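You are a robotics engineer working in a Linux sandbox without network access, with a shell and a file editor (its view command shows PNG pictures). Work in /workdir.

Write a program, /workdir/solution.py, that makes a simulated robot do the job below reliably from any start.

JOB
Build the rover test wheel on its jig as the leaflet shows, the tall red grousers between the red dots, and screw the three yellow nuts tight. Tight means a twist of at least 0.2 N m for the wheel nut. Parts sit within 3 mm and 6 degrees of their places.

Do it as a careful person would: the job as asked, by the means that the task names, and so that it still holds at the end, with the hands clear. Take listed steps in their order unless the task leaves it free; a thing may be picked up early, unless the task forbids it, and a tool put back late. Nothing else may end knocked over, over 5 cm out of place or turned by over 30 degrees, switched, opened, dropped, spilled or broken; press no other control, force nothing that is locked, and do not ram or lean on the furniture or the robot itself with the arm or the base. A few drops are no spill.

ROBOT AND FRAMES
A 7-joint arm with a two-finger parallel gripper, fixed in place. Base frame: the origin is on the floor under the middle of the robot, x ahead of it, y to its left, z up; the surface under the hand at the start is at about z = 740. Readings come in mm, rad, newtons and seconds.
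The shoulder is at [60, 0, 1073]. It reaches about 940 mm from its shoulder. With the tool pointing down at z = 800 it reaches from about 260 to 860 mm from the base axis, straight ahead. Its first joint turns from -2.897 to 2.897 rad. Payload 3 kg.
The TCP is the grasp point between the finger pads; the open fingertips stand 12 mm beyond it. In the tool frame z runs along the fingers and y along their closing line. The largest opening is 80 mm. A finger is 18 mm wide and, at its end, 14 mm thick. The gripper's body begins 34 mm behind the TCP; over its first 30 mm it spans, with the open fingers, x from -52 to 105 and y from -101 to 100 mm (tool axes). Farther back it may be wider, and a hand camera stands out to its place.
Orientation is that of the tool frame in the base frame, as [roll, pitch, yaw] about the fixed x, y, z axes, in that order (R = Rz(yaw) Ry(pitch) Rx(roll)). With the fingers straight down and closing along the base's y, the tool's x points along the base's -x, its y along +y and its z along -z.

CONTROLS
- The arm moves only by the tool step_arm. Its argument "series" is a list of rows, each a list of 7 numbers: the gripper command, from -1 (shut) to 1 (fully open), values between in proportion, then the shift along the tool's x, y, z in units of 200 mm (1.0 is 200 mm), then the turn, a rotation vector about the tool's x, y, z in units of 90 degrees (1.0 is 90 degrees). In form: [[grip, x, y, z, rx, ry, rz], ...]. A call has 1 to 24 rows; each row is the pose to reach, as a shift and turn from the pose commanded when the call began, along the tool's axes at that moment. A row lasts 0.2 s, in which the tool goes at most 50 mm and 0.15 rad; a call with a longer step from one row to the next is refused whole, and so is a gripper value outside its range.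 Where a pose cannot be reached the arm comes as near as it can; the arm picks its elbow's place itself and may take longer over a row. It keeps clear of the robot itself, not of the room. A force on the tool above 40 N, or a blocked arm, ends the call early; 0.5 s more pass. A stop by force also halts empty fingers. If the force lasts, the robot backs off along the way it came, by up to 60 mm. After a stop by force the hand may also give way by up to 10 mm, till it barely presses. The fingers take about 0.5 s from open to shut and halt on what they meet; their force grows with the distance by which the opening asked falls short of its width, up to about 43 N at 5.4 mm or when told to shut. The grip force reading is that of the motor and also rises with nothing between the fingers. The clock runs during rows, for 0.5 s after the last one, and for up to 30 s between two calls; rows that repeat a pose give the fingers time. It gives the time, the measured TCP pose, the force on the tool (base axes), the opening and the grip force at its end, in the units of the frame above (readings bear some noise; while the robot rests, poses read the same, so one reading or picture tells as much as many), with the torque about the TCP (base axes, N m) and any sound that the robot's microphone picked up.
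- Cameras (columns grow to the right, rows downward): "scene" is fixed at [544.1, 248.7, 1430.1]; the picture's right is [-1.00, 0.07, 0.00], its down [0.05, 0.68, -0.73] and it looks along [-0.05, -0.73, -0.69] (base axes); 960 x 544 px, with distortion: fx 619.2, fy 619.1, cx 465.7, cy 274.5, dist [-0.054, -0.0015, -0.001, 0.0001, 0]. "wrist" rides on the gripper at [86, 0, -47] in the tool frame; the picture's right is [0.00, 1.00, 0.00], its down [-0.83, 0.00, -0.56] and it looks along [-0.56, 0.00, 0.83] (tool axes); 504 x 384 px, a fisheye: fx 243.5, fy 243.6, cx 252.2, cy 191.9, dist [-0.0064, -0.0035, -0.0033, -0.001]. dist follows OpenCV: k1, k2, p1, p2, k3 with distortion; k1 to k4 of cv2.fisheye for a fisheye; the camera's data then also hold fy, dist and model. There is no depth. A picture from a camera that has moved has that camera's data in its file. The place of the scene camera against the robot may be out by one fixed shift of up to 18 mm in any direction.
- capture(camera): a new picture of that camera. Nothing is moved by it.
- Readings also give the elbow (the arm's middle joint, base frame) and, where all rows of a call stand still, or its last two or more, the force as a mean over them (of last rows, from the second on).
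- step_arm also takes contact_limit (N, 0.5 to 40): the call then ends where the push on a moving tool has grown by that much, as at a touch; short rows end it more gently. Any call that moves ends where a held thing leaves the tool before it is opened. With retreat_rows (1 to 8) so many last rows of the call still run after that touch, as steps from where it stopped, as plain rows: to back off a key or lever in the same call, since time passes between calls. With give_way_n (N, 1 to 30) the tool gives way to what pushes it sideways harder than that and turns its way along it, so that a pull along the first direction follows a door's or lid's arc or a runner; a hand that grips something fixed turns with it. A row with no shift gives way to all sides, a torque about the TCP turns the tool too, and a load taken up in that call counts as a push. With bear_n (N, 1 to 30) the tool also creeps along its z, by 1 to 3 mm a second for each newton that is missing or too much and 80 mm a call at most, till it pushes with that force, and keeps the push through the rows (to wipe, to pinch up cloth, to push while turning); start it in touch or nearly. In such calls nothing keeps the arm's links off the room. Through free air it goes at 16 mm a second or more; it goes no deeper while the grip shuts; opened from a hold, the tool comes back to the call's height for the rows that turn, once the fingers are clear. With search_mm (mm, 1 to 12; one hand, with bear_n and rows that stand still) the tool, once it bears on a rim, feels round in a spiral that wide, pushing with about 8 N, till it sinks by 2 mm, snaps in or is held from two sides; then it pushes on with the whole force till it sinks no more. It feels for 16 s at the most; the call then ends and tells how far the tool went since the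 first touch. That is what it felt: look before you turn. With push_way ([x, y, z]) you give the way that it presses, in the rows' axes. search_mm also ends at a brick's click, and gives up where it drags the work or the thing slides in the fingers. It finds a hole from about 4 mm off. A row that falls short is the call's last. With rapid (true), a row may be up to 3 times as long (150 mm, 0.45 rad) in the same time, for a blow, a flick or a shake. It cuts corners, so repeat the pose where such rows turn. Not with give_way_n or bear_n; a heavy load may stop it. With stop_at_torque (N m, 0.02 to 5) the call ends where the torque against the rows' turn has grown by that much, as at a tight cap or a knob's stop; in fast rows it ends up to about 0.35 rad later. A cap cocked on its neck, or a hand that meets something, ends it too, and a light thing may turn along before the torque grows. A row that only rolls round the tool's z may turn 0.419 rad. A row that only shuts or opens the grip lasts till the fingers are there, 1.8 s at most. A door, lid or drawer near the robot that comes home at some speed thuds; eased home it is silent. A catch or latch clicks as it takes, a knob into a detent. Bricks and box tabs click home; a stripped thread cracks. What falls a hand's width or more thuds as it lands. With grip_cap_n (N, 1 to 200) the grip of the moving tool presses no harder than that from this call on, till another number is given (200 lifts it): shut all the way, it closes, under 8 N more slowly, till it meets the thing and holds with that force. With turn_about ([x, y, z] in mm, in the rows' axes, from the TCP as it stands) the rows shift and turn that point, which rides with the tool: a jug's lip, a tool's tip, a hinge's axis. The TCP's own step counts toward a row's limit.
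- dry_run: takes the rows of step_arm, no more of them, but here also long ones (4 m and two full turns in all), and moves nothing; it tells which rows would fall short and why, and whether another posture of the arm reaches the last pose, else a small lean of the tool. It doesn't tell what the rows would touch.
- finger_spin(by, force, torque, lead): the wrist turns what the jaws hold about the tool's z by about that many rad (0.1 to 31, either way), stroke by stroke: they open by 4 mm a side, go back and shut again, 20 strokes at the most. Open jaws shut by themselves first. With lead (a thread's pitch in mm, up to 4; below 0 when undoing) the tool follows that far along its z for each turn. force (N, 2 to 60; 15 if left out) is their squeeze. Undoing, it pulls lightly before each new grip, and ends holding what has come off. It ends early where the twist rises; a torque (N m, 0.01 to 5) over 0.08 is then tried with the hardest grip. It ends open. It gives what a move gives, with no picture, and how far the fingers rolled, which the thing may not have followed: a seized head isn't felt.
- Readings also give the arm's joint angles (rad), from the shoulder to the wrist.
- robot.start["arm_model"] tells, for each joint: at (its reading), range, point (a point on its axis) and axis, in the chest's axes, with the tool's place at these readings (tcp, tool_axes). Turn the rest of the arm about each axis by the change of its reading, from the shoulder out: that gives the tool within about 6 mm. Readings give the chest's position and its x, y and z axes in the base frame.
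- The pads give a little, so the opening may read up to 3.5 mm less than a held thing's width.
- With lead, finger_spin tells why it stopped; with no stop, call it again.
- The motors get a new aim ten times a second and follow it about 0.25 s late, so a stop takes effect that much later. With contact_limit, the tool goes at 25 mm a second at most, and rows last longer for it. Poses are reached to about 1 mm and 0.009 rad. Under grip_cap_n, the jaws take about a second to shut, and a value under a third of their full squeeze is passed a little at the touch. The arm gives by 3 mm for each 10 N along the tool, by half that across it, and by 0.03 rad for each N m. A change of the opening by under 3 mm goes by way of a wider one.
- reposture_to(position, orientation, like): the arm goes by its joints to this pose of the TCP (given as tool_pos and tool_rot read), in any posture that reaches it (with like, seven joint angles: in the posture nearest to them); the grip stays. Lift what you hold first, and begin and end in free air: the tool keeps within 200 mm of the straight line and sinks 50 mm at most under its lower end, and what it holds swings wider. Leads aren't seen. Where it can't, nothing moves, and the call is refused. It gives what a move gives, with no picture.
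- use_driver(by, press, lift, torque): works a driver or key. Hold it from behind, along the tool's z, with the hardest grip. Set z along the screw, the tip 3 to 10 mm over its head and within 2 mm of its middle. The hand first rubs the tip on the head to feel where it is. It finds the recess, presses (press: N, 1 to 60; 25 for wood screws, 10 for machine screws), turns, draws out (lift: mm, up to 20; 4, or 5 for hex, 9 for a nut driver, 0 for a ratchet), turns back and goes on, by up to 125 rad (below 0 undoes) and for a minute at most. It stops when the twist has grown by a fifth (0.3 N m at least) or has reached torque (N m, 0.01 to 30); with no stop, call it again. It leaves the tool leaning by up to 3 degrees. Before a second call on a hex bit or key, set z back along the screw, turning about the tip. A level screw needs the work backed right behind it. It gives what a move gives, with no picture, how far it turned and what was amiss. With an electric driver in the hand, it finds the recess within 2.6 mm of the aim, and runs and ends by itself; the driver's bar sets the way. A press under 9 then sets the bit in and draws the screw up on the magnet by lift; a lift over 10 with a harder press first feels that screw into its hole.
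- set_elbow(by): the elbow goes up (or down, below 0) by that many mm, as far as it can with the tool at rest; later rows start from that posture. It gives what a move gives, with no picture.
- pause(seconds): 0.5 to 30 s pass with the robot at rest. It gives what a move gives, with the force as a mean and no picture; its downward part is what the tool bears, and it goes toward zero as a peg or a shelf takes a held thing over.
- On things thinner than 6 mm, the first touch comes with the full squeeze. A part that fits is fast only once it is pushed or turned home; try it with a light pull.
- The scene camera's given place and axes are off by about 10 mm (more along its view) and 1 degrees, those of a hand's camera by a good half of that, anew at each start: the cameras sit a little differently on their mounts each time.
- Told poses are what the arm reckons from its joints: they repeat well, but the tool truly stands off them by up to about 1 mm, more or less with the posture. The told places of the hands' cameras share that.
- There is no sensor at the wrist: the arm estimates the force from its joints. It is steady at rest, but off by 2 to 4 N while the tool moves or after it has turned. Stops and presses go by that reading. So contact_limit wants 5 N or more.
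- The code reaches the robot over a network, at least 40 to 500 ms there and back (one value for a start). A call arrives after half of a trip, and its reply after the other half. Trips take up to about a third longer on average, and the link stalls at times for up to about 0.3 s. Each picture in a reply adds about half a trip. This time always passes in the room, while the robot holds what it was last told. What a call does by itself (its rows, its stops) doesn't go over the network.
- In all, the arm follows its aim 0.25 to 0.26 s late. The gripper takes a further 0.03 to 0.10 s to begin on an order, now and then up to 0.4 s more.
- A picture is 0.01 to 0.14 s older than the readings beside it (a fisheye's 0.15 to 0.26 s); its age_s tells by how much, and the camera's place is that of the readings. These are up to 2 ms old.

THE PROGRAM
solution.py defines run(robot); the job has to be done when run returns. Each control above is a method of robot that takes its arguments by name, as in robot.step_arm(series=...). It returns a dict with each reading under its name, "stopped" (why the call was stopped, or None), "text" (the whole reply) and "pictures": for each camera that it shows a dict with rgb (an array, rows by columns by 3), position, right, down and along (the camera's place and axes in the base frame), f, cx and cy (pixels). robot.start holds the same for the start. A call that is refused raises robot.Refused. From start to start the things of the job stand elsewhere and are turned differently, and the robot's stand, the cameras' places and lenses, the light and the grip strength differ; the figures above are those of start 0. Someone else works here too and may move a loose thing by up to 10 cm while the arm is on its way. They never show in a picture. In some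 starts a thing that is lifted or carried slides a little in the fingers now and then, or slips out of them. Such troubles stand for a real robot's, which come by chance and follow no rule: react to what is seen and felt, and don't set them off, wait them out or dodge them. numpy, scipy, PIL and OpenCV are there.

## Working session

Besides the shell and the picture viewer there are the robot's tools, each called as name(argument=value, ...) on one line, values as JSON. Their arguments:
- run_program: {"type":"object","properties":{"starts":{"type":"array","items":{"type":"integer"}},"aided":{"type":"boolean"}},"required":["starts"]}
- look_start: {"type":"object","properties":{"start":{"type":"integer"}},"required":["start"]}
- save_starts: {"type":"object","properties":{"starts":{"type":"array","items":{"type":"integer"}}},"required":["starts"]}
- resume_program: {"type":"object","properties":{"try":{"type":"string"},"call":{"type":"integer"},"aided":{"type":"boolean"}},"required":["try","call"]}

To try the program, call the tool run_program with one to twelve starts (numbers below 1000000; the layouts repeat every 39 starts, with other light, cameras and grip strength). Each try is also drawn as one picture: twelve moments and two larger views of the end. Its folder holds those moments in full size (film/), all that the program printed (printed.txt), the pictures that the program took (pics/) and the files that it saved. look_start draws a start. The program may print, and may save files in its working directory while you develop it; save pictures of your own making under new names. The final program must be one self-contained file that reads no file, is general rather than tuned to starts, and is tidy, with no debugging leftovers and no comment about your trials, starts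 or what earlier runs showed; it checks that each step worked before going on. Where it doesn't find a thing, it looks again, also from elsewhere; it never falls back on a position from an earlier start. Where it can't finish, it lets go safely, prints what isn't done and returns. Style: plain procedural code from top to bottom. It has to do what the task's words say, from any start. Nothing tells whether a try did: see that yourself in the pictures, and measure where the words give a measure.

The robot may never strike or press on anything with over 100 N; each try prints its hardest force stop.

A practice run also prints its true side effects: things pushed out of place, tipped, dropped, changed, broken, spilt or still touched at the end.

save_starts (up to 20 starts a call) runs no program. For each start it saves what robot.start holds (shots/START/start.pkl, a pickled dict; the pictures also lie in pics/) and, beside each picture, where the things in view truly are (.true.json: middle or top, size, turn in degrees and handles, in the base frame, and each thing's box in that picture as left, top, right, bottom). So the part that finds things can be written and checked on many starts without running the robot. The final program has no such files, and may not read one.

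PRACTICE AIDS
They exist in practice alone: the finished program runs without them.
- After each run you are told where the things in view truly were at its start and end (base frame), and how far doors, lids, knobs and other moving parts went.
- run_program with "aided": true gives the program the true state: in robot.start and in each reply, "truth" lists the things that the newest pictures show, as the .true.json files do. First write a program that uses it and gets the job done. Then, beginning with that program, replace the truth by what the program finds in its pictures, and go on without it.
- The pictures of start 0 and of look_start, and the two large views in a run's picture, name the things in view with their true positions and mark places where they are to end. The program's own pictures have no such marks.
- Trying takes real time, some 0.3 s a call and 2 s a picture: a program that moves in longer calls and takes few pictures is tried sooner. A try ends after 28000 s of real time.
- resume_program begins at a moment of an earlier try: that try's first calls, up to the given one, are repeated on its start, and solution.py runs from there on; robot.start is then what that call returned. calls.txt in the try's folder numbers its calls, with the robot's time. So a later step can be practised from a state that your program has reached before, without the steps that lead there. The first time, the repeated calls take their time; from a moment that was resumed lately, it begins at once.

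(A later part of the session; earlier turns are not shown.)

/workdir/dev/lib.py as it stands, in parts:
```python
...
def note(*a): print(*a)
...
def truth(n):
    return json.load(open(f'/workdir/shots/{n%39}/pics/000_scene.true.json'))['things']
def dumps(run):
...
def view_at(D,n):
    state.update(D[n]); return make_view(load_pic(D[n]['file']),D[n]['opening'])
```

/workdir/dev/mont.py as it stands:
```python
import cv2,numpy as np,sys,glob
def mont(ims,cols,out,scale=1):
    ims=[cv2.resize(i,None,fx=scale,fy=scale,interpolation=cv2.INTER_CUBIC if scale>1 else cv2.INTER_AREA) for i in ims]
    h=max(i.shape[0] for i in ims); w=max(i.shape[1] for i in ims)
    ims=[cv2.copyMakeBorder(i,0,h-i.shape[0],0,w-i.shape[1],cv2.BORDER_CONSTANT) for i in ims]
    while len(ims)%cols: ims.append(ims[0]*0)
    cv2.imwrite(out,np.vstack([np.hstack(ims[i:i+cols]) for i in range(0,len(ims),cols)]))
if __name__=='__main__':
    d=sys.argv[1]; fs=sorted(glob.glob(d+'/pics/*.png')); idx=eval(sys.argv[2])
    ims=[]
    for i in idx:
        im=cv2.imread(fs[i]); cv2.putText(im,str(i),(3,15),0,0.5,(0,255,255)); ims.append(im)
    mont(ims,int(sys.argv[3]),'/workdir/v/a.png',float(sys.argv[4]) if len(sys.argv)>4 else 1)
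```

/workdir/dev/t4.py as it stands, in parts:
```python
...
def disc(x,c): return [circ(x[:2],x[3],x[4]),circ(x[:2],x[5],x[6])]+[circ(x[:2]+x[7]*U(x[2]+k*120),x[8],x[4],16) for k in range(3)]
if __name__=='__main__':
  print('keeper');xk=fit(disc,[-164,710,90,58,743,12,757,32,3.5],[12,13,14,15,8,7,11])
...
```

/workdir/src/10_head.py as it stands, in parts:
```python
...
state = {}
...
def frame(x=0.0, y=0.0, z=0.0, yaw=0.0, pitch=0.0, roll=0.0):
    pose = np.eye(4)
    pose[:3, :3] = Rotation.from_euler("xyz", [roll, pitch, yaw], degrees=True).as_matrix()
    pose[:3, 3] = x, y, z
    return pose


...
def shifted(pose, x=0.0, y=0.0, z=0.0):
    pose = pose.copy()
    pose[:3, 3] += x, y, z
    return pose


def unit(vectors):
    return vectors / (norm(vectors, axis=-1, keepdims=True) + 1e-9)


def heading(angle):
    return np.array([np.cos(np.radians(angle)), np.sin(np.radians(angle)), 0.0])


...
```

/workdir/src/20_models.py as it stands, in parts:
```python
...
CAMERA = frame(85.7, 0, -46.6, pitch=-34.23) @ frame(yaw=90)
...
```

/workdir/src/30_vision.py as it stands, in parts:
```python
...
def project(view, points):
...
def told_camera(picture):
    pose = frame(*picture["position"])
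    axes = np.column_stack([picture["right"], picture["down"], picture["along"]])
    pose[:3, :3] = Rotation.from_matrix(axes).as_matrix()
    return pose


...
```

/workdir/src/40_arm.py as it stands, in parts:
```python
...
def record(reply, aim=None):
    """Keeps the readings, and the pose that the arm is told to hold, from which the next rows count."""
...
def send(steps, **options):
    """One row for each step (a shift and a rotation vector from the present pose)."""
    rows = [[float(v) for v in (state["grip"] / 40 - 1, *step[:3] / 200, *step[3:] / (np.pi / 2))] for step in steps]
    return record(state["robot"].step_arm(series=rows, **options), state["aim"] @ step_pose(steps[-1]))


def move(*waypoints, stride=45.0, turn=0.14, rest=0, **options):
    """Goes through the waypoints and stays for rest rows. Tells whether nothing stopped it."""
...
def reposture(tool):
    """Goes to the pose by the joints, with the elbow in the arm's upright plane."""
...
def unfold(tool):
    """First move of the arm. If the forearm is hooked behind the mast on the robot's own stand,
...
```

```bash
cd /workdir && cat src/70_handling.py src/80_run.py; cat dev/debug.py dev/build.py dev/lib.py dev/ed.py dev/L.sh
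```

```text
# ---------------------------------------------------------------- handling the parts
# state["held"] is the thing in the fingers and state["hold"] its pose in the tool frame.

def way_to(goal):
    """Poses from here to the goal; a small part is led round the wheel, not over it."""
    poses = path_through([state["aim"], goal], 30)
    if state["held"] and state["held"]["kind"] in LENGTH and len(poses) > 2:
        centre = jig_pose()[:2, 3]
        first, last = state["aim"][:2, 3] - centre, goal[:2, 3] - centre
        for share, pose in zip(np.linspace(0, 1, len(poses) + 1)[1:], poses):
            bearing = angle_of(first) + share * wrap(angle_of(last) - angle_of(first))
            pose[:2, 3] = centre + max(90, norm(first) + share * (norm(last) - norm(first))) * heading(bearing)[:2]
    return [state["aim"], *poses, goal]


def travel(goal):
    """Goes up, across and down to the pose, no higher than it takes to clear all that is known."""
    held = state["held"]
    maps = height_maps(all_but(held))
    way = way_to(goal)
    top = max(TABLE + 75, state["aim"][2, 3], goal[2, 3])
    for pose in path_through(way, 12):
        top = max(top, pose[2, 3] + rise_of(pose, max(state["opening"], state["grip"]), maps, (12, 12)) + 8)
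        if held:
            load = apply(pose @ state["hold"], MODELS[held["kind"]]["skin"][::7])
            top = max(top, pose[2, 3] + depth_in(maps[12], load) + 10)
    way = [shifted(pose, z=top - pose[2, 3]) for pose in way]
    return move(way[0], *way, goal, stride=35, turn=0.148, rest=1)


def straighten_arm():
    """Brings the elbow back up when it has swung far to one side."""
    if abs(state["joints"][2]) > 0.7:
        move(shifted(state["aim"], z=max(0, TABLE + 230 - state["aim"][2, 3])))
        reposture(state["aim"])


def confirm(thing, views):
    """Fits a loose thing anew where it was last seen. Tells whether it is still there."""
    found = fit_resting(thing["kind"], thing["pose"], views, all_but(thing))
    note("confirm", desc(found), deg(step_between(thing["pose"], found["pose"]))[[0, 1, 2, 5]])  #D
    if found["quality"] > FOUND:
        thing["pose"] = found["pose"]
    return found["quality"] > FOUND


def pick_up(thing, tool, width):
    """Takes a loose thing by the planned grip, with two looks on the way down. Tells whether it is held."""
    hold = inv(tool) @ thing["pose"]
    state["grip"] = width + PLAY
    if not travel(shifted(tool, z=75)):
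        return False
    views = []
    for height in (28, 0):
        views.append(look())
        if not confirm(thing, views):
            return False
        tool = thing["pose"] @ inv(hold)
        ease_to(shifted(tool, z=height), 8)
    note("at grip", deg(step_between(tool, state["tool"])))  #D
    if not is_near(state["tool"], tool, 3.5, 3):
        return False
    set_grip(0)
    error = step_between(state["tool"], tool)
    state.update(held=thing, width=width, hold=shifted(hold, x=error[0], z=error[2]))
    return abs(state["opening"] - width + 0.6) < 1.7


def is_holding():
    return state["opening"] > state["width"] / 3


def gauge_hold(view):
    """Measures how the held thing sits in the fingers."""
    kind, tool = state["held"]["kind"], view["tool"]
    steady = fit(kind, tool @ state["hold"], [view], spread(1, 0.5, 0.7, 0.7, 1.5, 0.7), pivot=tool, search=False)
    slid = fit(kind, tool @ state["hold"], [view], spread(7, 0.5, 8, 1, 15, 1), pivot=tool)
    note("hold", "%.2f" % steady["quality"], deg(steady["step"]), "slid %.2f" % slid["quality"], deg(slid["step"]))  #D
    found = slid if slid["quality"] > 1.4 * steady["quality"] else steady
    state["hold"] = inv(tool) @ found["pose"]
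    state["held"]["pose"] = found["pose"]


def let_go():
    state["held"]["pose"] = state["tool"] @ state["hold"]
    state["held"] = None
    set_grip(state["width"] + PLAY)


def refit_rim(view):
    """The rim has a little play on the studs."""
    rim = things_of("rim")[0]
    found = fit("rim", rim["pose"], [view], spread(0.5, 0.5, 0.1, 0.05, 0.05, 0.7), all_but(rim), search=False)
    note("rim", "%.2f" % found["quality"], deg(found["step"]))  #D
    if found["quality"] > FOUND:
        rim["pose"] = found["pose"]


def feel_for_hole():
    reply = send(np.zeros((2, 6)), bear_n=5, search_mm=3, push_way=(-state["aim"][2, :3]).tolist())
    return "sank" in (reply["stopped"] or "")


def push_in(tool, depth, rise):
    """Lowers the held part from over its seat, where the hand would have the pose tool, till it is
    rise over it. Where it meets the edge of the hole, it feels for it. Tells whether it went in."""
    ease_to(shifted(tool, z=depth + 4), 8)
    note("over", deg(step_between(shifted(tool, z=depth + 4), state["tool"])), "rise %.1f" % rise)  #D
    entered = ease_to(shifted(tool, z=max(depth - 8, rise)), 7) or state["tool"][2, 3] < tool[2, 3] + depth - 4
    if not entered and is_holding():
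        entered = feel_for_hole()
    if entered and is_holding() and state["tool"][2, 3] > tool[2, 3] + rise + 1.5:
        move(shifted(state["aim"], z=tool[2, 3] + rise - state["tool"][2, 3]), stride=5, contact_limit=18)
    note("in", (state["tool"] - tool)[:3, 3].round(2))  #D
    return state["tool"][2, 3] - tool[2, 3] < max(rise + 2, depth / 2)


def insert():
    """Brings the held part to its seat, as far down as the hand can go with it. Tells whether it went in."""
    kind, opening = state["held"]["kind"], state["width"] + PLAY
    maps = height_maps(all_but(state["held"]))
    seat = plan_put(kind, state["hold"], opening, seats_for(kind), maps, slack=3)[1]
    if seat is None:
        return False
    for _ in range(5):
        travel(shifted(seat @ inv(state["hold"]), z=DEPTH[kind] + 14))
        view = look()
        if not is_holding():
            return False
        gauge_hold(view)
        if kind in LENGTH:
            refit_rim(view)
            seat = seat_near(kind, seat)
        tool = seat @ inv(state["hold"])
        if is_near(state["aim"], shifted(tool, z=DEPTH[kind] + 14), 6, 4):
            if push_in(tool, DEPTH[kind], max(0.0, rise_of(tool, opening, maps))):
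                return True
            note("BLOCKED")  #D
            ease_to(shifted(state["tool"], z=tool[2, 3] + DEPTH[kind] + 6 - state["tool"][2, 3]), 30)
    return False


def set_down():
    """Stands the held thing on a free place of the table."""
    thing = state["held"]
    maps = height_maps(all_but(thing))
    goals = spots_for(thing["kind"], maps)
    for last in (False, True):
        goal = plan_put(thing["kind"], state["hold"], state["width"] + PLAY, goals, maps, slack=3)[1]
        if goal is None or not travel(shifted(goal @ inv(state["hold"]), z=12)):
            return False
        if not last:
            gauge_hold(look())
    ease_to(shifted(goal @ inv(state["hold"]), z=-0.5), 6)
    return True


def roll(angle, lead=0.0, **options):
    """Turns the hand about its own axis. Tells whether nothing stopped it."""
    turns = np.radians(np.linspace(0, angle, int(abs(angle) / 23) + 2)[1:])
    return not send([np.r_[0, 0, lead * turn / (2 * np.pi), 0, 0, turn] for turn in turns], **options)["stopped"]


def screw_on(nut):
    """Runs a nut that rests on its thread down with the wrist, then tightens it. Tells whether it came tight."""
    stud = seat_near("nut", nut["pose"])[:3, 3]
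    roll(tool_numbers(state["aim"])[7] - 145)
    ease_to(frame(*stud + [0, 0, 28], yaw=tool_numbers(state["aim"])[6:].sum()) @ DOWN, 10)
    for _ in range(7):
        set_grip(0)
        if not is_holding():
            return False
        if not roll(280, PITCH, stop_at_torque=0.25):
            break
        set_grip(state["width"] + 9)
        roll(-280)
    for _ in range(4):
        reply = record(state["robot"].finger_spin(by=4 * np.pi, force=60, torque=0.35, lead=PITCH))
        if reply["stopped"]:
            return "rose to the torque" in reply["stopped"]
    return False


def is_seated(thing, views):
    """Looks whether a part that was let go on the wheel has reached its seat."""
    kind = thing["kind"]
    seat = seat_near(kind, thing["pose"])
    if kind == "nut":
        seat = shifted(seat, z=NUT_SEAT - THREAD_START)
    home = fit(kind, seat, views, spread(0.7, 0.7, 1, 0.5, 0.5, 1.5), all_but(thing), search=False)
    high = fit(kind, shifted(seat, z=DEPTH[kind] / 2), views, spread(1, 1, DEPTH[kind] / 2, 3, 3, 2), all_but(thing))
    found = high if high["quality"] > 1.1 * home["quality"] else home
    distance, angle = misfit(kind, found["pose"], seat)
    note("seated?", kind, "home %.2f" % home["quality"], deg(home["step"]), "high %.2f" % high["quality"], deg(step_between(seat, high["pose"])), "-> %.1f mm %.1f deg" % (distance, angle))  #D
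    thing["pose"] = found["pose"]
    return found["quality"] > FOUND and distance < 2.2 and angle < 5


def install(thing):
    """One go at putting a loose part on the wheel, or, where no grip serves for that, on a better place."""
    kind = thing["kind"]
    maps = height_maps(all_but(thing))
    direct = plan_pick(thing, seats_for(kind), maps)
    grip = direct or plan_pick(thing, spots_for(kind, maps), maps)
    if not grip:
        return False
    done = pick_up(thing, *grip) and (insert() if direct else set_down())
    if state["held"]:
        let_go()
    if done and direct and kind == "nut":
        done = screw_on(thing)
        set_grip(state["width"] + PLAY)
    move(shifted(state["aim"], z=50), stride=15)
    if done and direct:
        done = thing["placed"] = is_seated(thing, [look()])
    return done
# ---------------------------------------------------------------- the job

def look_at(point, *stands):
    """Views of a point; each stand is the turn, distance and lean of one view."""
    views = []
    for stand in stands:
        pose = view_pose(point, *stand)
        state["grip"] = 80.0
        if state["things"]:
            travel(pose)
        else:
            move(pose, rest=1)
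        views.append(look())
    return views


def find_work():
    """Finds the jig, calibrates the hand camera on it and finds all the other things."""
    scene = make_view(state["robot"].start["pictures"]["scene"], 80)
    centre = np.r_[spot_jig(scene, aim_point(scene), 500)["pose"][:2, 3], TABLE]
    unfold(view_pose(centre, 0, 340))
    views = [look()]
    centre = np.r_[spot_jig(views[0], centre, 120)["pose"][:2, 3], TABLE + 30]
    views += look_at(centre, (-85, 220), (0, 200, 20), (90, 220), (175, 250))
    jig = calibrate(views, centre)
    note(desc(jig))  #D
    state["things"] = [dict(kind="jig", pose=jig["pose"], placed=True)]
    search("leaflet", views, centre, 400)
    views += look_at(sweep("board", np.eye(4), views, centre, 400, 1)[0][:3, 3], (90, 240), (20, 260))
    take_stock(views)
    feet = np.vstack([apply(thing["pose"], MODELS[thing["kind"]]["hull"]) for thing in state["things"]])
    state["ground"] = cv2.convexHull(feet[feet[:, 2] < TABLE + 10, :2].astype(np.float32))


def hunt(kind, centre):
    """Looks for the missing things of a kind about the centre, then all round the jig."""
    places = [centre] + [jig_pose()[:3, 3] + 200 * heading(azimuth_of(jig_pose()[:3, 3]) + a) for a in (60, 120, 180, 240, 300)]
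    for place in places:
        if len(things_of(kind)) < COUNT[kind]:
            place = np.r_[place[:2], TABLE]
            search(kind, look_at(place, (-60, 250), (50, 250), (160, 250)), place, 170)


def build(kind):
    """Puts all parts of a kind on the wheel. Tells whether they all sit."""
    centre = jig_pose()[:3, 3]
    for _ in range(COUNT[kind] + 3):
        hunt(kind, centre)
        loose = [thing for thing in things_of(kind) if not thing["placed"]]
        if not loose:
            break
        thing = min(loose, key=lambda thing: norm(thing["pose"][:3, 3] - jig_pose()[:3, 3]))
        note("=====", desc(thing))  #D
        straighten_arm()
        if not install(thing):
            note("TROUBLE", kind)  #D
            state["things"], centre = all_but(thing), thing["pose"][:3, 3]
    return not seats_for(kind)


def run(robot):
    mounted = told_camera(robot.start["pictures"]["wrist"]) @ inv(CAMERA)
    state.update(robot=robot, grip=80.0, mount=np.zeros(6), things=[], held=None,
                 camera_shift=mounted[:3, 3] - robot.start["tool_pos"])
    record(robot.start)
    find_work()
    for kind in COUNT:
        if not build(kind):
            print("Not done:", NAMES[kind])
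            if kind not in LENGTH:
                break
    look_at(jig_pose()[:3, 3] + [0, 0, 70], (50, 220))


import time as _time
np.set_printoptions(precision=2, suppress=True, linewidth=250)
_DBG = dict(t=0.0, n=0, t0=_time.time())
_SKIP = ('t', 'tool_pos', 'tool_rot', 'contact_force', 'torque', 'opening', 'grasp_force', 'stopped', 'text', 'pictures',
         'truth', 'joint angles', 'elbow', 'chest position', 'chest axes', 'mean force', 'arm_model',
         "joints allow a turn about the tool's z of")


def note(*a):
    with open('log.txt', 'a') as f:
        print('[%d %.1f %.0f]' % (_DBG['n'], _DBG['t'], _time.time() - _DBG['t0']), *a, file=f)


def desc(t):
    if t is None:
        return 'None'
    p = t['pose']
    return '%s %s yaw %.1f tilt %.1f q %.2f' % (t['kind'], middle_of(t['kind'], p).round(2), angle_of(p[:, 0]), tilt_of(p), t.get('quality', 0))


def deg(step):
    return np.r_[step[:3], np.degrees(step[3:])].round(2)


def note_reply(r):
    if 'arm_model' not in r:
        _DBG['n'] += 1
    _DBG['t'] = r['t']
    note('    .', r['tool_pos'], 'F', r['contact_force'], 'op', r['opening'], r['grasp_force'], 'q', np.round(r['joint angles'], 1), (r['stopped'] or '')[:160],
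         {k: v for k, v in r.items() if k not in _SKIP and not k.startswith('stopped')} or '')


def note_view(r):
    import pickle
    _DBG['n'] += 1
    with open('views.pkl', 'ab') as f:
        pickle.dump(dict(n=_DBG['n'], truth=r.get('truth'), **{k: x for k, x in state.items() if k != 'robot'}), f)
    seen = _DBG.setdefault('truth', [])
    first = _DBG['n'] < 4
    for t in r.get('truth') or []:
        if not any(o['name'] == t['name'] and norm(np.subtract(o['centre'], t['centre'])) < 1.9 and abs(o['tilt'] - t['tilt']) < 3 for o in seen):
            seen.append(t)
            if not first:
                note('  TRUE', t['name'], t['centre'], 'yaw', t['yaw'], 'tilt', t['tilt'], 'in tool', apply(inv(state['tool']), np.array(t['centre']))[0].round(1))
import glob,sys,re
final='final' in sys.argv
extra=[a for a in sys.argv[1:] if a.endswith('.py')]
text=''.join(open(f).read().rstrip('\n')+'\n\n\n' for f in sorted(glob.glob('/workdir/src/*.py')))
if final:
    text=''.join(l for l in text.splitlines(True) if not l.rstrip().endswith('#D')).rstrip('\n')+'\n'
else:
    text+=open('/workdir/dev/debug.py').read()
    for e in extra: text+='\n\n'+open(e).read()
compile(text,'s','exec')
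open('/workdir/solution.py','w').write(text)
print(len(text.splitlines()),'lines')
import glob,pickle,json,time,sys
for _f in sorted(glob.glob('/workdir/src/*.py')): exec(compile(open(_f).read(),_f,'exec'))
from mont import mont
np.set_printoptions(precision=2,suppress=True,linewidth=200)
state.update(camera_shift=np.zeros(3),mount=np.zeros(6))
def draw(view,things,scale=2,crop=None,gamma=0.7):
    im=(255*(view['image'][...,::-1]/255)**gamma).astype(np.uint8)
    im=cv2.resize(im,None,fx=scale,fy=scale,interpolation=cv2.INTER_CUBIC)
    for t in things:
        P,_=visible_edges(t['kind'],t['pose'],view['camera'][:3,3],[o for o in things if o is not t])
        for u in project(view,apply(t['pose'],P)):
            cv2.circle(im,tuple(((u+.5)*scale-.5).round().astype(int).tolist()),1 if scale>=2 else 0,(0,255,0) if pixels_at(view['free'],u) else (255,0,255),-1)
    if crop:
        c=project(view,middle_of(things[0]['kind'],things[0]['pose']))*scale
        im=cv2.getRectSubPix(im,(crop,crop),(float(c[0]),float(c[1])))
    return im
def desc(t):
    p=t['pose']; return '%s %s yaw %.1f tilt %.1f q %.2f'%(t['kind'],middle_of(t['kind'],p).round(2),angle_of(p[:,0]),tilt_of(p),t.get('quality',0))
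def load_pic(path):
    p=json.load(open(path[:-4]+'.json')); p={k:(np.array(v) if isinstance(v,list) else v) for k,v in p.items()}
    p['rgb']=cv2.imread(path)[...,::-1].copy(); return p
def pics(run,cam='wrist'): return [load_pic(f) for f in sorted(glob.glob(f'/workdir/runs/{run}/pics/*_{cam}.png'))]
def note(*a): print(*a)
def deg(step): return np.r_[step[:3], np.degrees(step[3:])].round(2)
def truth(n):
    return json.load(open(f'/workdir/shots/{n%39}/pics/000_scene.true.json'))['things']
def dumps(run):
    out={}
    with open(f'/workdir/runs/{run}/views.pkl','rb') as f:
        while True:
            try: d=pickle.load(f)
            except EOFError: break
            out[d['n']]=d
    fs=[f for f in sorted(glob.glob(f'/workdir/runs/{run}/pics/*.png'),key=lambda f:int(f.split('/')[-1].split('_')[0])) if '/000_' not in f]
    for d,f in zip(out.values(),fs): d['file']=f
    return out
def view_at(D,n):
    state.update(D[n]); return make_view(load_pic(D[n]['file']),D[n]['opening'])
def sub(p,a,b):
    p='/workdir/src/'+p if '/' not in p else p
    s=open(p).read(); assert s.count(a)==1,(p,a,s.count(a)); open(p,'w').write(s.replace(a,b))

def rep(p,name,new):
    import re
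    p='/workdir/src/'+p; s=open(p).read()
    m=re.search(r'^def '+name+r'\(.*?(?=\n\n\n|\Z)',s,re.S|re.M); assert m,name
    open(p,'w').write((s[:m.start()]+new.strip('\n')+s[m.end():]).replace('\n'*6,'\n'*3).rstrip('\n')+'\n')
#!/bin/bash
# L.sh run from to
awk -v a=$2 -v b=$3 '{n=substr($1,2)+0; if(n>=a&&n<=b)print}' /workdir/runs/$1/log.txt | sed -E 's/^\[([0-9]+) [0-9.]+ [0-9]+\]/\1/; s/ q \[[^]]*\]//; s/  */ /g; s/stopped in row ([0-9]+): the force on the tool changed by as much as was asked[^{]*/TOUCH r\1 /; s/, / /g' | cut -c1-${4:-200}
```

```bash
cd /workdir && ls dev runs | head -120; cat dev/x_quick.py; cd dev && python3 - <<'E'
from lib import *
for s in (1,12):
    print(s)
    for t in truth(s): print('  ',t['name'],t.get('centre'),t.get('size'),t.get('yaw'))
E
```

```text
dev:
L.sh
S.py
base0.py
base1.py
build.py
cal.pkl
cam0.py
debug.py
ed.py
layouts.pkl
lib.py
mont.py
t1.py
t10.py
t11.py
t12.py
t13.py
t14.py
t15.py
t16.py
t2.py
t3.py
t4.py
t5.py
t6.py
t7.py
t8.py
t9.py
tt.py
x_pole.py
x_quick.py
x_survey.py

runs:
003_start10
004_start10
005_start10
006_start10
007_start10
008_start10
009_start10
010_start0
010_start1
010_start12
010_start14
010_start15
010_start2
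010_start20
010_start26
010_start3
010_start32
010_start5
010_start8
011_start14
011_start32
012_start14
013_start14
013_start20
013_start32
013_start33
014_start14
014_start32
015_start14
015_start32
016_start14
016_start32
017_start14
017_start32
018_start0
018_start13
018_start18
018_start2
019_start1
019_start13
019_start15
019_start18
019_start24
019_start34
019_start36
019_start8
_is_seated = is_seated
def screw_on(nut):
    return True
def is_seated(thing, views):
    return thing['kind'] == 'nut' or _is_seated(thing, views)
1
   hub flange [610.0, 564.0, 752.0] [81.0, 82.0, 24.0] 41.0
   slotted rim [271.0, 321.0, 765.0] [120.0, 120.0, 50.0] -58.0
   tall grouser [660.0, 325.0, 768.0] [38.0, 10.0, 45.0] 57.0
   low grouser [613.0, 349.0, 768.0] [26.0, 10.0, 45.0] 57.0
   low grouser [700.0, 291.0, 768.0] [26.0, 10.0, 45.0] 57.0
   tall grouser [740.0, 352.0, 768.0] [38.0, 10.0, 45.0] 57.0
   low grouser [650.0, 405.0, 768.0] [26.0, 10.0, 45.0] 57.0
   low grouser [693.0, 376.0, 768.0] [26.0, 10.0, 45.0] 57.0
   tall grouser [690.0, 465.0, 768.0] [38.0, 10.0, 45.0] 57.0
   low grouser [730.0, 432.0, 768.0] [26.0, 10.0, 45.0] 57.0
   low grouser [774.0, 403.0, 768.0] [26.0, 10.0, 45.0] 57.0
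   keeper disc [380.0, 562.0, 748.0] [114.0, 116.0, 17.0] -109.0
   wheel nut [566.0, 314.0, 759.0] [26.0, 26.0, 26.0] 68.0
   wheel nut [618.0, 261.0, 759.0] [26.0, 26.0, 26.0] 147.0
   wheel nut [664.0, 231.0, 759.0] [26.0, 26.0, 26.0] 147.0
12
   hub flange [601.0, 568.0, 752.0] [81.0, 82.0, 24.0] 26.0
   slotted rim [335.0, 362.0, 765.0] [120.0, 120.0, 50.0] 126.0
   tall grouser [717.0, 219.0, 768.0] [38.0, 10.0, 45.0] 51.0
   low grouser [673.0, 247.0, 768.0] [26.0, 10.0, 45.0] 51.0
   low grouser [754.0, 182.0, 768.0] [26.0, 10.0, 45.0] 51.0
   tall grouser [799.0, 238.0, 768.0] [38.0, 10.0, 45.0] 51.0
   low grouser [715.0, 299.0, 768.0] [26.0, 10.0, 45.0] 51.0
   low grouser [755.0, 267.0, 768.0] [26.0, 10.0, 45.0] 51.0
   tall grouser [761.0, 356.0, 768.0] [38.0, 10.0, 45.0] 51.0
   low grouser [797.0, 319.0, 768.0] [26.0, 10.0, 45.0] 51.0
   low grouser [838.0, 286.0, 768.0] [26.0, 10.0, 45.0] 51.0
   keeper disc [472.0, 639.0, 748.0] [114.0, 116.0, 17.0] -25.0
   wheel nut [614.0, 205.0, 759.0] [26.0, 26.0, 26.0] -107.0
   wheel nut [669.0, 159.0, 759.0] [26.0, 26.0, 26.0] 141.0
   wheel nut [711.0, 125.0, 759.0] [26.0, 26.0, 26.0] 141.0
   sample tin [783.0, 69.0, 757.0] [53.0, 53.0, 34.0] -38.0
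```

View /workdir/shots/1/pics/000_scene.png

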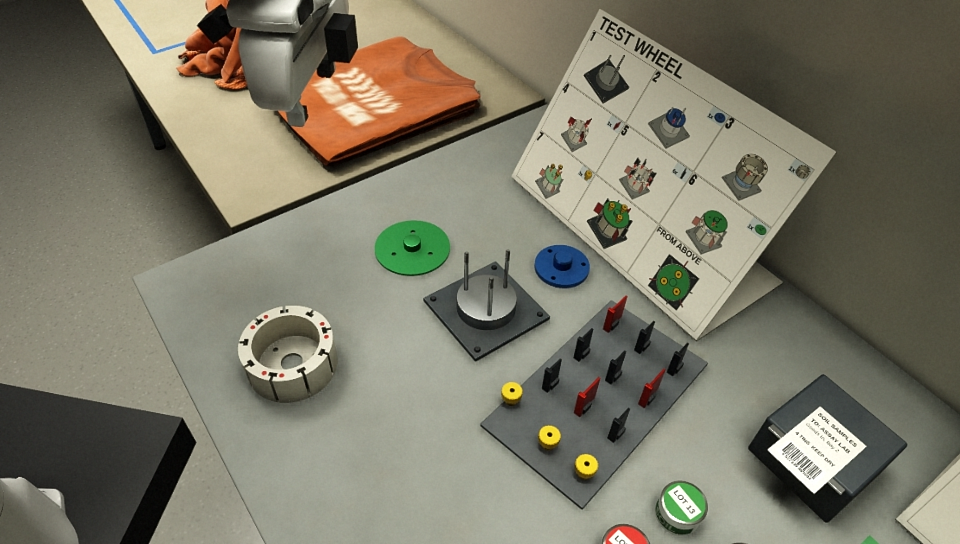

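```bash
cd /workdir && cat > dev/x_touch.py <<'E'
def run(robot):
    mounted = told_camera(robot.start["pictures"]["wrist"]) @ inv(CAMERA)
    state.update(robot=robot, grip=30.0, mount=np.zeros(6), things=[], held=None,
                 camera_shift=mounted[:3, 3] - robot.start["tool_pos"])
    record(robot.start)
    P = np.array([450, 200.0])
    def pose(a, side, z, h=100):
        a = np.radians(a)
        zz = np.sin(a) * heading(h) - np.cos(a) * np.array([0, 0, 1])
        xx = side * (np.cos(a) * heading(h) + np.sin(a) * np.array([0, 0, 1]))
        T = frame(*P, z)
        T[:3, :3] = np.column_stack([xx, np.cross(zz, xx), zz])
        return T
    unfold(pose(0, -1, 950))
    for side, leans in ((-1, (0, 15, 25, 30, 35, 45, 60, 75)), (1, (0, 30, 45, 50, 55, 60, 70, 80))):
        move(pose(0, side, 900))
        reposture(pose(0, side, 900))
        for a in leans:
            r = np.radians(a)
            need = max(11.5 * np.cos(r) + 9 * np.sin(r), (106 if side < 0 else 52) * np.sin(r) - 34 * np.cos(r))
            z0 = 740 + need + (12 if a < 65 else 50)
            ok = move(pose(a, side, z0 + 20), pose(a, side, z0), rest=1)
            move(pose(a, side, 741), stride=2.5, contact_limit=6)
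            rep = send(np.zeros((2, 6)))
            T = state['tool']
            note('TOUCH side', side, 'lean', a, ok, 'true lean %.1f' % np.degrees(np.arccos(-T[2, 2])), 'z %.2f' % (T[2, 3] - 740), 'model %.1f' % need, rep['contact_force'], rep['torque'])
            if a in (45, 60, 75, 80):
                robot.capture(camera='scene')
            move(shifted(state['aim'], z=40))
E
python3 dev/build.py dev/x_touch.py
```

```text
1314 lines
```

run_program(starts=[1])

```text
start 1: the program ran to its end; ended at 136 s after 79 calls; force stops 2, the hardest at 40 N; side effects: none; picture: runs/020_start1/film.png
truly, at the start (base frame, mm): hub flange middle [610.0, 564.0, 752.0], turned 41.0 degrees; slotted rim middle [271.0, 321.0, 765.0], turned -58.0 degrees; tall grouser middle [660.0, 325.0, 768.0], turned 57.0 degrees; low grouser middle [613.0, 349.0, 768.0], turned 57.0 degrees; low grouser middle [700.0, 291.0, 768.0], turned 57.0 degrees; tall grouser middle [740.0, 352.0, 768.0], turned 57.0 degrees; low grouser middle [650.0, 405.0, 768.0], turned 57.0 degrees; low grouser middle [693.0, 376.0, 768.0], turned 57.0 degrees; tall grouser middle [690.0, 465.0, 768.0], turned 57.0 degrees; low grouser middle [730.0, 432.0, 768.0], turned 57.0 degrees; low grouser middle [774.0, 403.0, 768.0], turned 57.0 degrees; keeper disc middle [380.0, 562.0, 748.0], turned -109.0 degrees; wheel nut middle [566.0, 314.0, 759.0], turned 68.0 degrees; wheel nut middle [618.0, 261.0, 759.0], turned 147.0 degrees; wheel nut middle [664.0, 231.0, 759.0], turned 147.0 degrees
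truly, at the end (base frame, mm): hub flange middle [610.0, 564.0, 752.0], turned 41.0 degrees; slotted rim middle [271.0, 321.0, 765.0], turned -58.0 degrees; tall grouser middle [660.0, 325.0, 768.0], turned 57.0 degrees; low grouser middle [613.0, 349.0, 768.0], turned 57.0 degrees; low grouser middle [700.0, 291.0, 768.0], turned 57.0 degrees; tall grouser middle [740.0, 352.0, 768.0], turned 57.0 degrees; low grouser middle [650.0, 405.0, 768.0], turned 57.0 degrees; low grouser middle [693.0, 376.0, 768.0], turned 57.0 degrees; tall grouser middle [690.0, 465.0, 768.0], turned 57.0 degrees; low grouser middle [730.0, 432.0, 768.0], turned 57.0 degrees; low grouser middle [774.0, 403.0, 768.0], turned 57.0 degrees; keeper disc middle [380.0, 562.0, 748.0], turned -109.0 degrees; wheel nut middle [566.0, 314.0, 759.0], turned 68.0 degrees; wheel nut middle [618.0, 261.0, 759.0], turned 147.0 degrees; wheel nut middle [664.0, 231.0, 759.0], turned 147.0 degrees; sample tin middle [712.0, 139.0, 757.0], turned -38.0 degrees
```

```bash
cd /workdir && grep -a "TOUCH side" runs/020_start1/log.txt | cut -c1-200; grep -a -n "40 N\|blocked\|reach" runs/020_start1/log.txt | cut -c1-300 | head; cd dev; python3 - <<'E'
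from lib import *
fs=sorted(glob.glob('/workdir/runs/020_start1/pics/*_scene.png'))
print(fs)
ims=[cv2.imread(f)[100:544,100:800] for f in fs[1:]]
cv2.imwrite('/tmp/a.png',np.vstack([np.hstack(ims[i:i+2]) for i in range(0,6,2)]))
E
```

```text
[7 13.1 9] TOUCH side -1 lean 0 True true lean 0.1 z 12.30 model 11.5 [1.0, 1.9, -1.1] [-0.26, -0.01, -0.06]
[11 19.0 13] TOUCH side -1 lean 15 True true lean 14.9 z 14.20 model 13.4 [1.3, -1.7, -0.3] [0.14, 0.1, 0.08]
[15 25.1 17] TOUCH side -1 lean 25 True true lean 25.1 z 15.00 model 14.2 [0.2, 0.5, 2.5] [-0.19, -0.05, 0.15]
[19 31.6 22] TOUCH side -1 lean 30 True true lean 29.7 z 15.10 model 23.6 [0.2, -0.9, 0.1] [0.0, -0.02, 0.03]
[23 38.9 27] TOUCH side -1 lean 35 True true lean 34.8 z 15.30 model 32.9 [-0.7, -1.2, -0.8] [0.14, -0.01, -0.03]
[27 46.4 32] TOUCH side -1 lean 45 True true lean 44.8 z 32.40 model 50.9 [-0.5, 0.9, -0.2] [0.0, 0.11, -0.03]
[31 54.4 40] TOUCH side -1 lean 60 True true lean 59.6 z 59.10 model 74.8 [0.0, 0.1, -0.1] [-0.15, 0.01, -0.1]
[36 65.3 49] TOUCH side -1 lean 75 True true lean 74.8 z 86.90 model 93.6 [0.3, 1.2, -1.2] [0.03, 0.06, -0.13]
[43 82.4 63] TOUCH side 1 lean 0 True true lean 0.2 z 12.50 model 11.5 [0.6, -0.5, -0.1] [0.02, 0.02, -0.07]
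[47 88.8 69] TOUCH side 1 lean 30 True true lean 30.0 z 15.30 model 14.5 [0.6, -0.6, 0.2] [0.02, -0.02, 0.14]
[51 94.8 74] TOUCH side 1 lean 45 True true lean 44.7 z 15.20 model 14.5 [-0.9, 0.3, 0.3] [0.08, -0.06, -0.06]
[55 101.3 79] TOUCH side 1 lean 50 True true lean 49.9 z 14.60 model 18.0 [0.5, -0.1, 0.7] [-0.12, -0.01, -0.08]
[59 107.7 83] TOUCH side 1 lean 55 True true lean 54.9 z 16.90 model 23.1 [1.2, -0.2, 0.7] [0.12, 0.13, 0.11]
[63 114.0 88] TOUCH side 1 lean 60 True true lean 60.2 z 22.60 model 28.0 [0.5, -0.6, 1.1] [-0.02, -0.01, 0.21]
[68 124.8 97] TOUCH side 1 lean 70 True true lean 69.9 z 33.30 model 37.2 [0.7, -0.4, 0.8] [-0.12, 0.03, -0.05]
[72 134.1 102] TOUCH side 1 lean 80 True true lean 80.1 z 43.40 model 45.3 [-0.7, 1.6, 0.2] [-0.12, -0.03, 0.01]
51:[42 81.1 63]     . [449.3, 200.9, 752.4] F [0.0, 0.2, -0.1] op 29.7 0.0 q [ 0.4  0.4  0.1  2.5 -0.1  0.2  2. ] stopped in row 7: the force on the tool passed its limit at 40 N (the readings are from after the stop); the commanded pose is now the measured one {'stops so far': '1, the hardest at 40
52:[43 82.4 63]     . [449.4, 200.9, 752.5] F [0.6, -0.5, -0.1] op 29.7 0.0 q [ 0.4  0.4  0.1  2.5 -0.1  0.2  2. ]  {'stops so far': '1, the hardest at 40 N'}
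54:[44 83.4 65]     . [449.0, 200.5, 792.5] F [-0.4, 1.2, -0.9] op 29.7 0.1 q [0.5 0.3 0.  2.6 0.  0.3 1.9]  {'stops so far': '1, the hardest at 40 N'}
55:[45 85.4 66]     . [450.1, 199.4, 766.0] F [-1.0, 0.0, -1.1] op 29.7 0.1 q [-0.5  0.6  0.8  2.5  0.8  0.2  0.9]  {'stops so far': '1, the hardest at 40 N'}
56:[46 87.5 68]     . [449.7, 200.2, 755.3] F [0.6, -0.8, 0.4] op 29.7 0.2 q [-0.4  0.6  0.8  2.5  0.7  0.2  0.9] stopped in row 7: the force on the tool changed by as much as was asked; the commanded pose now lies on the row's line, as far along as the tool got {'stops so far': '1, the hardest at 4
57:[47 88.8 69]     . [449.6, 200.1, 755.3] F [0.6, -0.6, 0.2] op 29.7 0.0 q [-0.4  0.6  0.8  2.5  0.7  0.2  0.9]  {'stops so far': '1, the hardest at 40 N'}
59:[48 89.8 70]     . [450.2, 199.7, 795.0] F [0.1, -0.6, -0.9] op 29.7 0.1 q [-0.5  0.5  0.8  2.6  0.8  0.3  0.9]  {'stops so far': '1, the hardest at 40 N'}
60:[49 91.4 71]     . [450.1, 199.5, 766.2] F [0.8, -1.6, -0.7] op 29.7 0.2 q [-0.7  0.7  0.9  2.5  0.8  0.3  0.7]  {'stops so far': '1, the hardest at 40 N'}
61:[50 93.6 73]     . [450.2, 200.4, 755.2] F [-0.9, -0.1, 0.6] op 29.5 0.0 q [-0.7  0.8  0.9  2.5  0.8  0.3  0.6] stopped in row 7: the force on the tool changed by as much as was asked; the commanded pose now lies on the row's line, as far along as the tool got {'stops so far': '1, the hardest at 
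62:[51 94.8 74]     . [450.3, 200.3, 755.2] F [-0.9, 0.3, 0.3] op 29.7 0.0 q [-0.7  0.8  0.9  2.5  0.8  0.3  0.6]  {'stops so far': '1, the hardest at 40 N'}
['/workdir/runs/020_start1/pics/000_scene.png', '/workdir/runs/020_start1/pics/035_scene.png', '/workdir/runs/020_start1/pics/041_scene.png', '/workdir/runs/020_start1/pics/048_scene.png', '/workdir/runs/020_start1/pics/069_scene.png', '/workdir/runs/020_start1/pics/085_scene.png', '/workdir/runs/020_start1/pics/097_scene.png']
```

View /tmp/a.png

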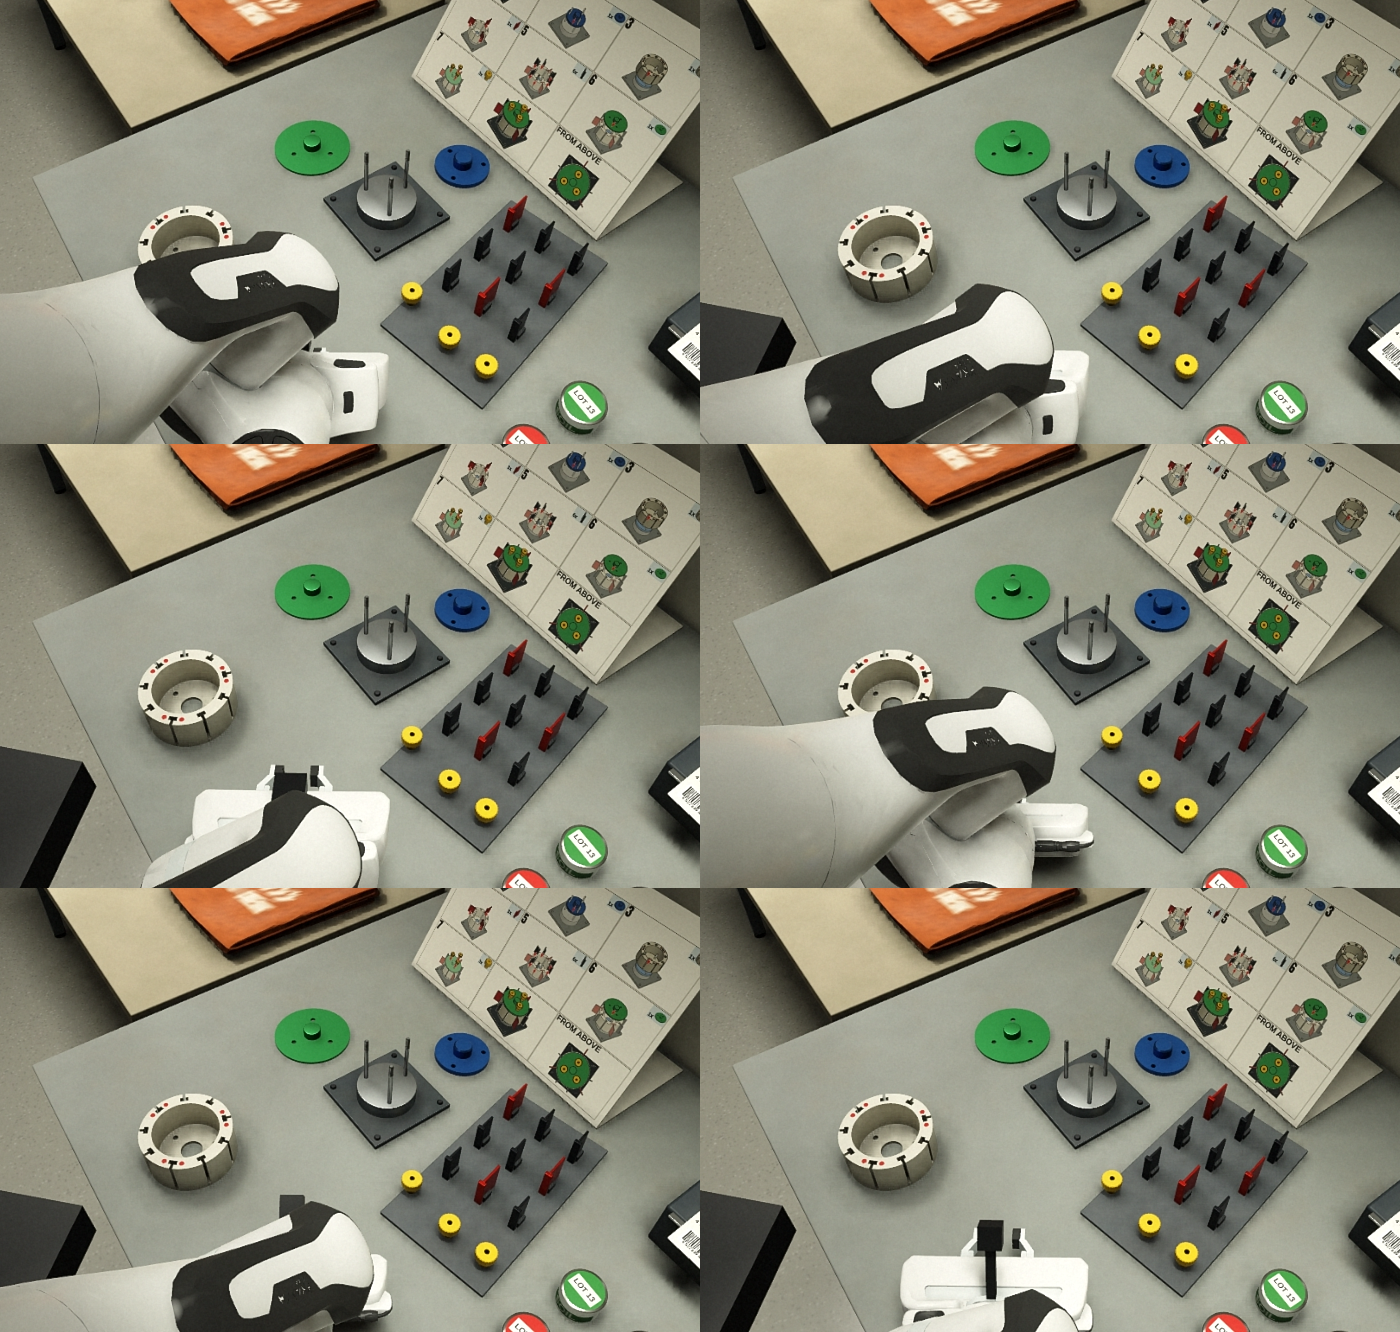

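```bash
cd /workdir/dev && cat > cases.py <<'E'
from lib import *
def cases(runs):
    out=[]
    for run in runs:
        D=dumps(run)
        seen=[]
        for n,d in D.items():
            for t in d['truth'] or []:
                if ('grouser' in t['name'] or 'nut' in t['name']) and t['tilt']>8:
                    for s in seen:
                        if s['t']['name']==t['name'] and norm(np.subtract(s['t']['centre'],t['centre']))<1.5: s['ns'].append(n); break
                    else: seen.append(dict(run=run,t=t,ns=[n]))
        out+=[s for s in seen if len(s['ns'])>=3]
    return out
if __name__=='__main__':
    C=cases(['019_start%d'%s for s in (8,13,15,24,34,36,1,18)]+['018_start2'])
    pickle.dump(C,open('cases.pkl','wb'))
    for i,c in enumerate(C): print(i,c['run'],{k:v for k,v in c['t'].items() if k in('name','centre','yaw','tilt')},c['ns'][:6],len(c['ns']))
    print(C[0]['t'])
E
python3 cases.py
```

```text
0 019_start8 {'name': 'tall grouser', 'centre': [571.0, 676.0, 743.0], 'yaw': -36.0, 'tilt': 90} [106, 109, 112, 116, 119, 122] 205
1 019_start8 {'name': 'low grouser', 'centre': [561.0, 442.0, 748.0], 'yaw': -46.0, 'tilt': 89} [407, 410, 413, 417, 420, 423] 121
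2 019_start8 {'name': 'low grouser', 'centre': [702.0, 531.0, 753.0], 'yaw': -48.0, 'tilt': 90} [482, 485, 488, 492, 495, 498] 99
3 019_start13 {'name': 'low grouser', 'centre': [709.0, 596.0, 744.0], 'yaw': -178.0, 'tilt': 90} [203, 206, 209, 213, 216, 219] 110
4 019_start13 {'name': 'low grouser', 'centre': [757.0, 560.0, 752.0], 'yaw': -14.0, 'tilt': 90} [464, 467, 470, 474, 477, 480] 35
5 019_start15 {'name': 'tall grouser', 'centre': [761.0, 529.0, 743.0], 'yaw': -130.0, 'tilt': 90} [93, 96, 99, 103, 106, 109] 189
6 019_start15 {'name': 'low grouser', 'centre': [702.0, 418.0, 755.0], 'yaw': 133.0, 'tilt': 90} [655, 658, 661, 665, 668, 674] 32
7 019_start24 {'name': 'low grouser', 'centre': [620.0, 11.0, 744.0], 'yaw': -17.0, 'tilt': 90} [369, 375, 378, 381, 385, 388] 60
8 019_start24 {'name': 'low grouser', 'centre': [650.0, -116.0, 759.0], 'yaw': -73.0, 'tilt': 90} [453, 458, 461, 464, 468, 471] 36
9 019_start34 {'name': 'tall grouser', 'centre': [-13.0, 558.0, 743.0], 'yaw': -4.0, 'tilt': 90} [206, 209, 212, 216, 219, 222] 136
10 019_start34 {'name': 'wheel nut', 'centre': [369.0, 631.0, 757.0], 'yaw': 133.0, 'tilt': 68} [566, 571, 574, 577, 581, 584] 42
11 019_start36 {'name': 'low grouser', 'centre': [361.0, -620.0, 753.0], 'yaw': 53.0, 'tilt': 90} [147, 152, 155, 158, 162, 165] 185
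12 019_start36 {'name': 'low grouser', 'centre': [411.0, -694.0, 744.0], 'yaw': -125.0, 'tilt': 90} [219, 224, 227, 230, 234, 237] 164
13 018_start2 {'name': 'tall grouser', 'centre': [497.0, 350.0, 746.0], 'yaw': -56.0, 'tilt': 91} [87, 89, 91, 93, 95, 100] 45
{'name': 'tall grouser', 'centre': [571.0, 676.0, 743.0], 'size': [38.0, 10.0, 45.0], 'yaw': -36.0, 'tilt': 90, 'foot_top_z': [737.0, 750.0]}
```

```bash
cd /workdir/dev && cat > t17.py <<'E'
from lib import *
C=pickle.load(open('cases.pkl','rb'))
tiles=[]
DD={}
for i,c in enumerate(C):
    D=DD.setdefault(c['run'],None) or dumps(c['run']); DD[c['run']]=D
    P=np.array(c['t']['centre'])
    cand=[]
    for n in c['ns']:
        cam=D[n]['tool']@CAMERA
        d=P-cam[:3,3]
        if unit(d)@cam[:3,2]>0.8: cand.append((norm(d),n))
    cand.sort()
    pick=[cand[0][1],cand[min(4,len(cand)-1)][1]]
    for n in pick:
        v=view_at(D,n)
        u=project(v,P); dist=norm(P-v['camera'][:3,3])
        s=int(243*130/dist)
        im=(255*(v['image'][...,::-1]/255)**0.6).astype(np.uint8)
        t=cv2.resize(cv2.getRectSubPix(im,(s,s),(float(u[0]),float(u[1]))),(240,240),interpolation=cv2.INTER_CUBIC)
        cv2.putText(t,'%d n%d %dmm'%(i,n,dist),(2,14),0,0.5,(0,255,255),1)
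        tiles.append(t)
tiles+=[tiles[0]*0]*(-len(tiles)%6)
cv2.imwrite('/tmp/a.png',np.vstack([np.hstack(tiles[i:i+6]) for i in range(0,len(tiles),6)]))
E
python3 t17.py
```

```text
(no output)
```

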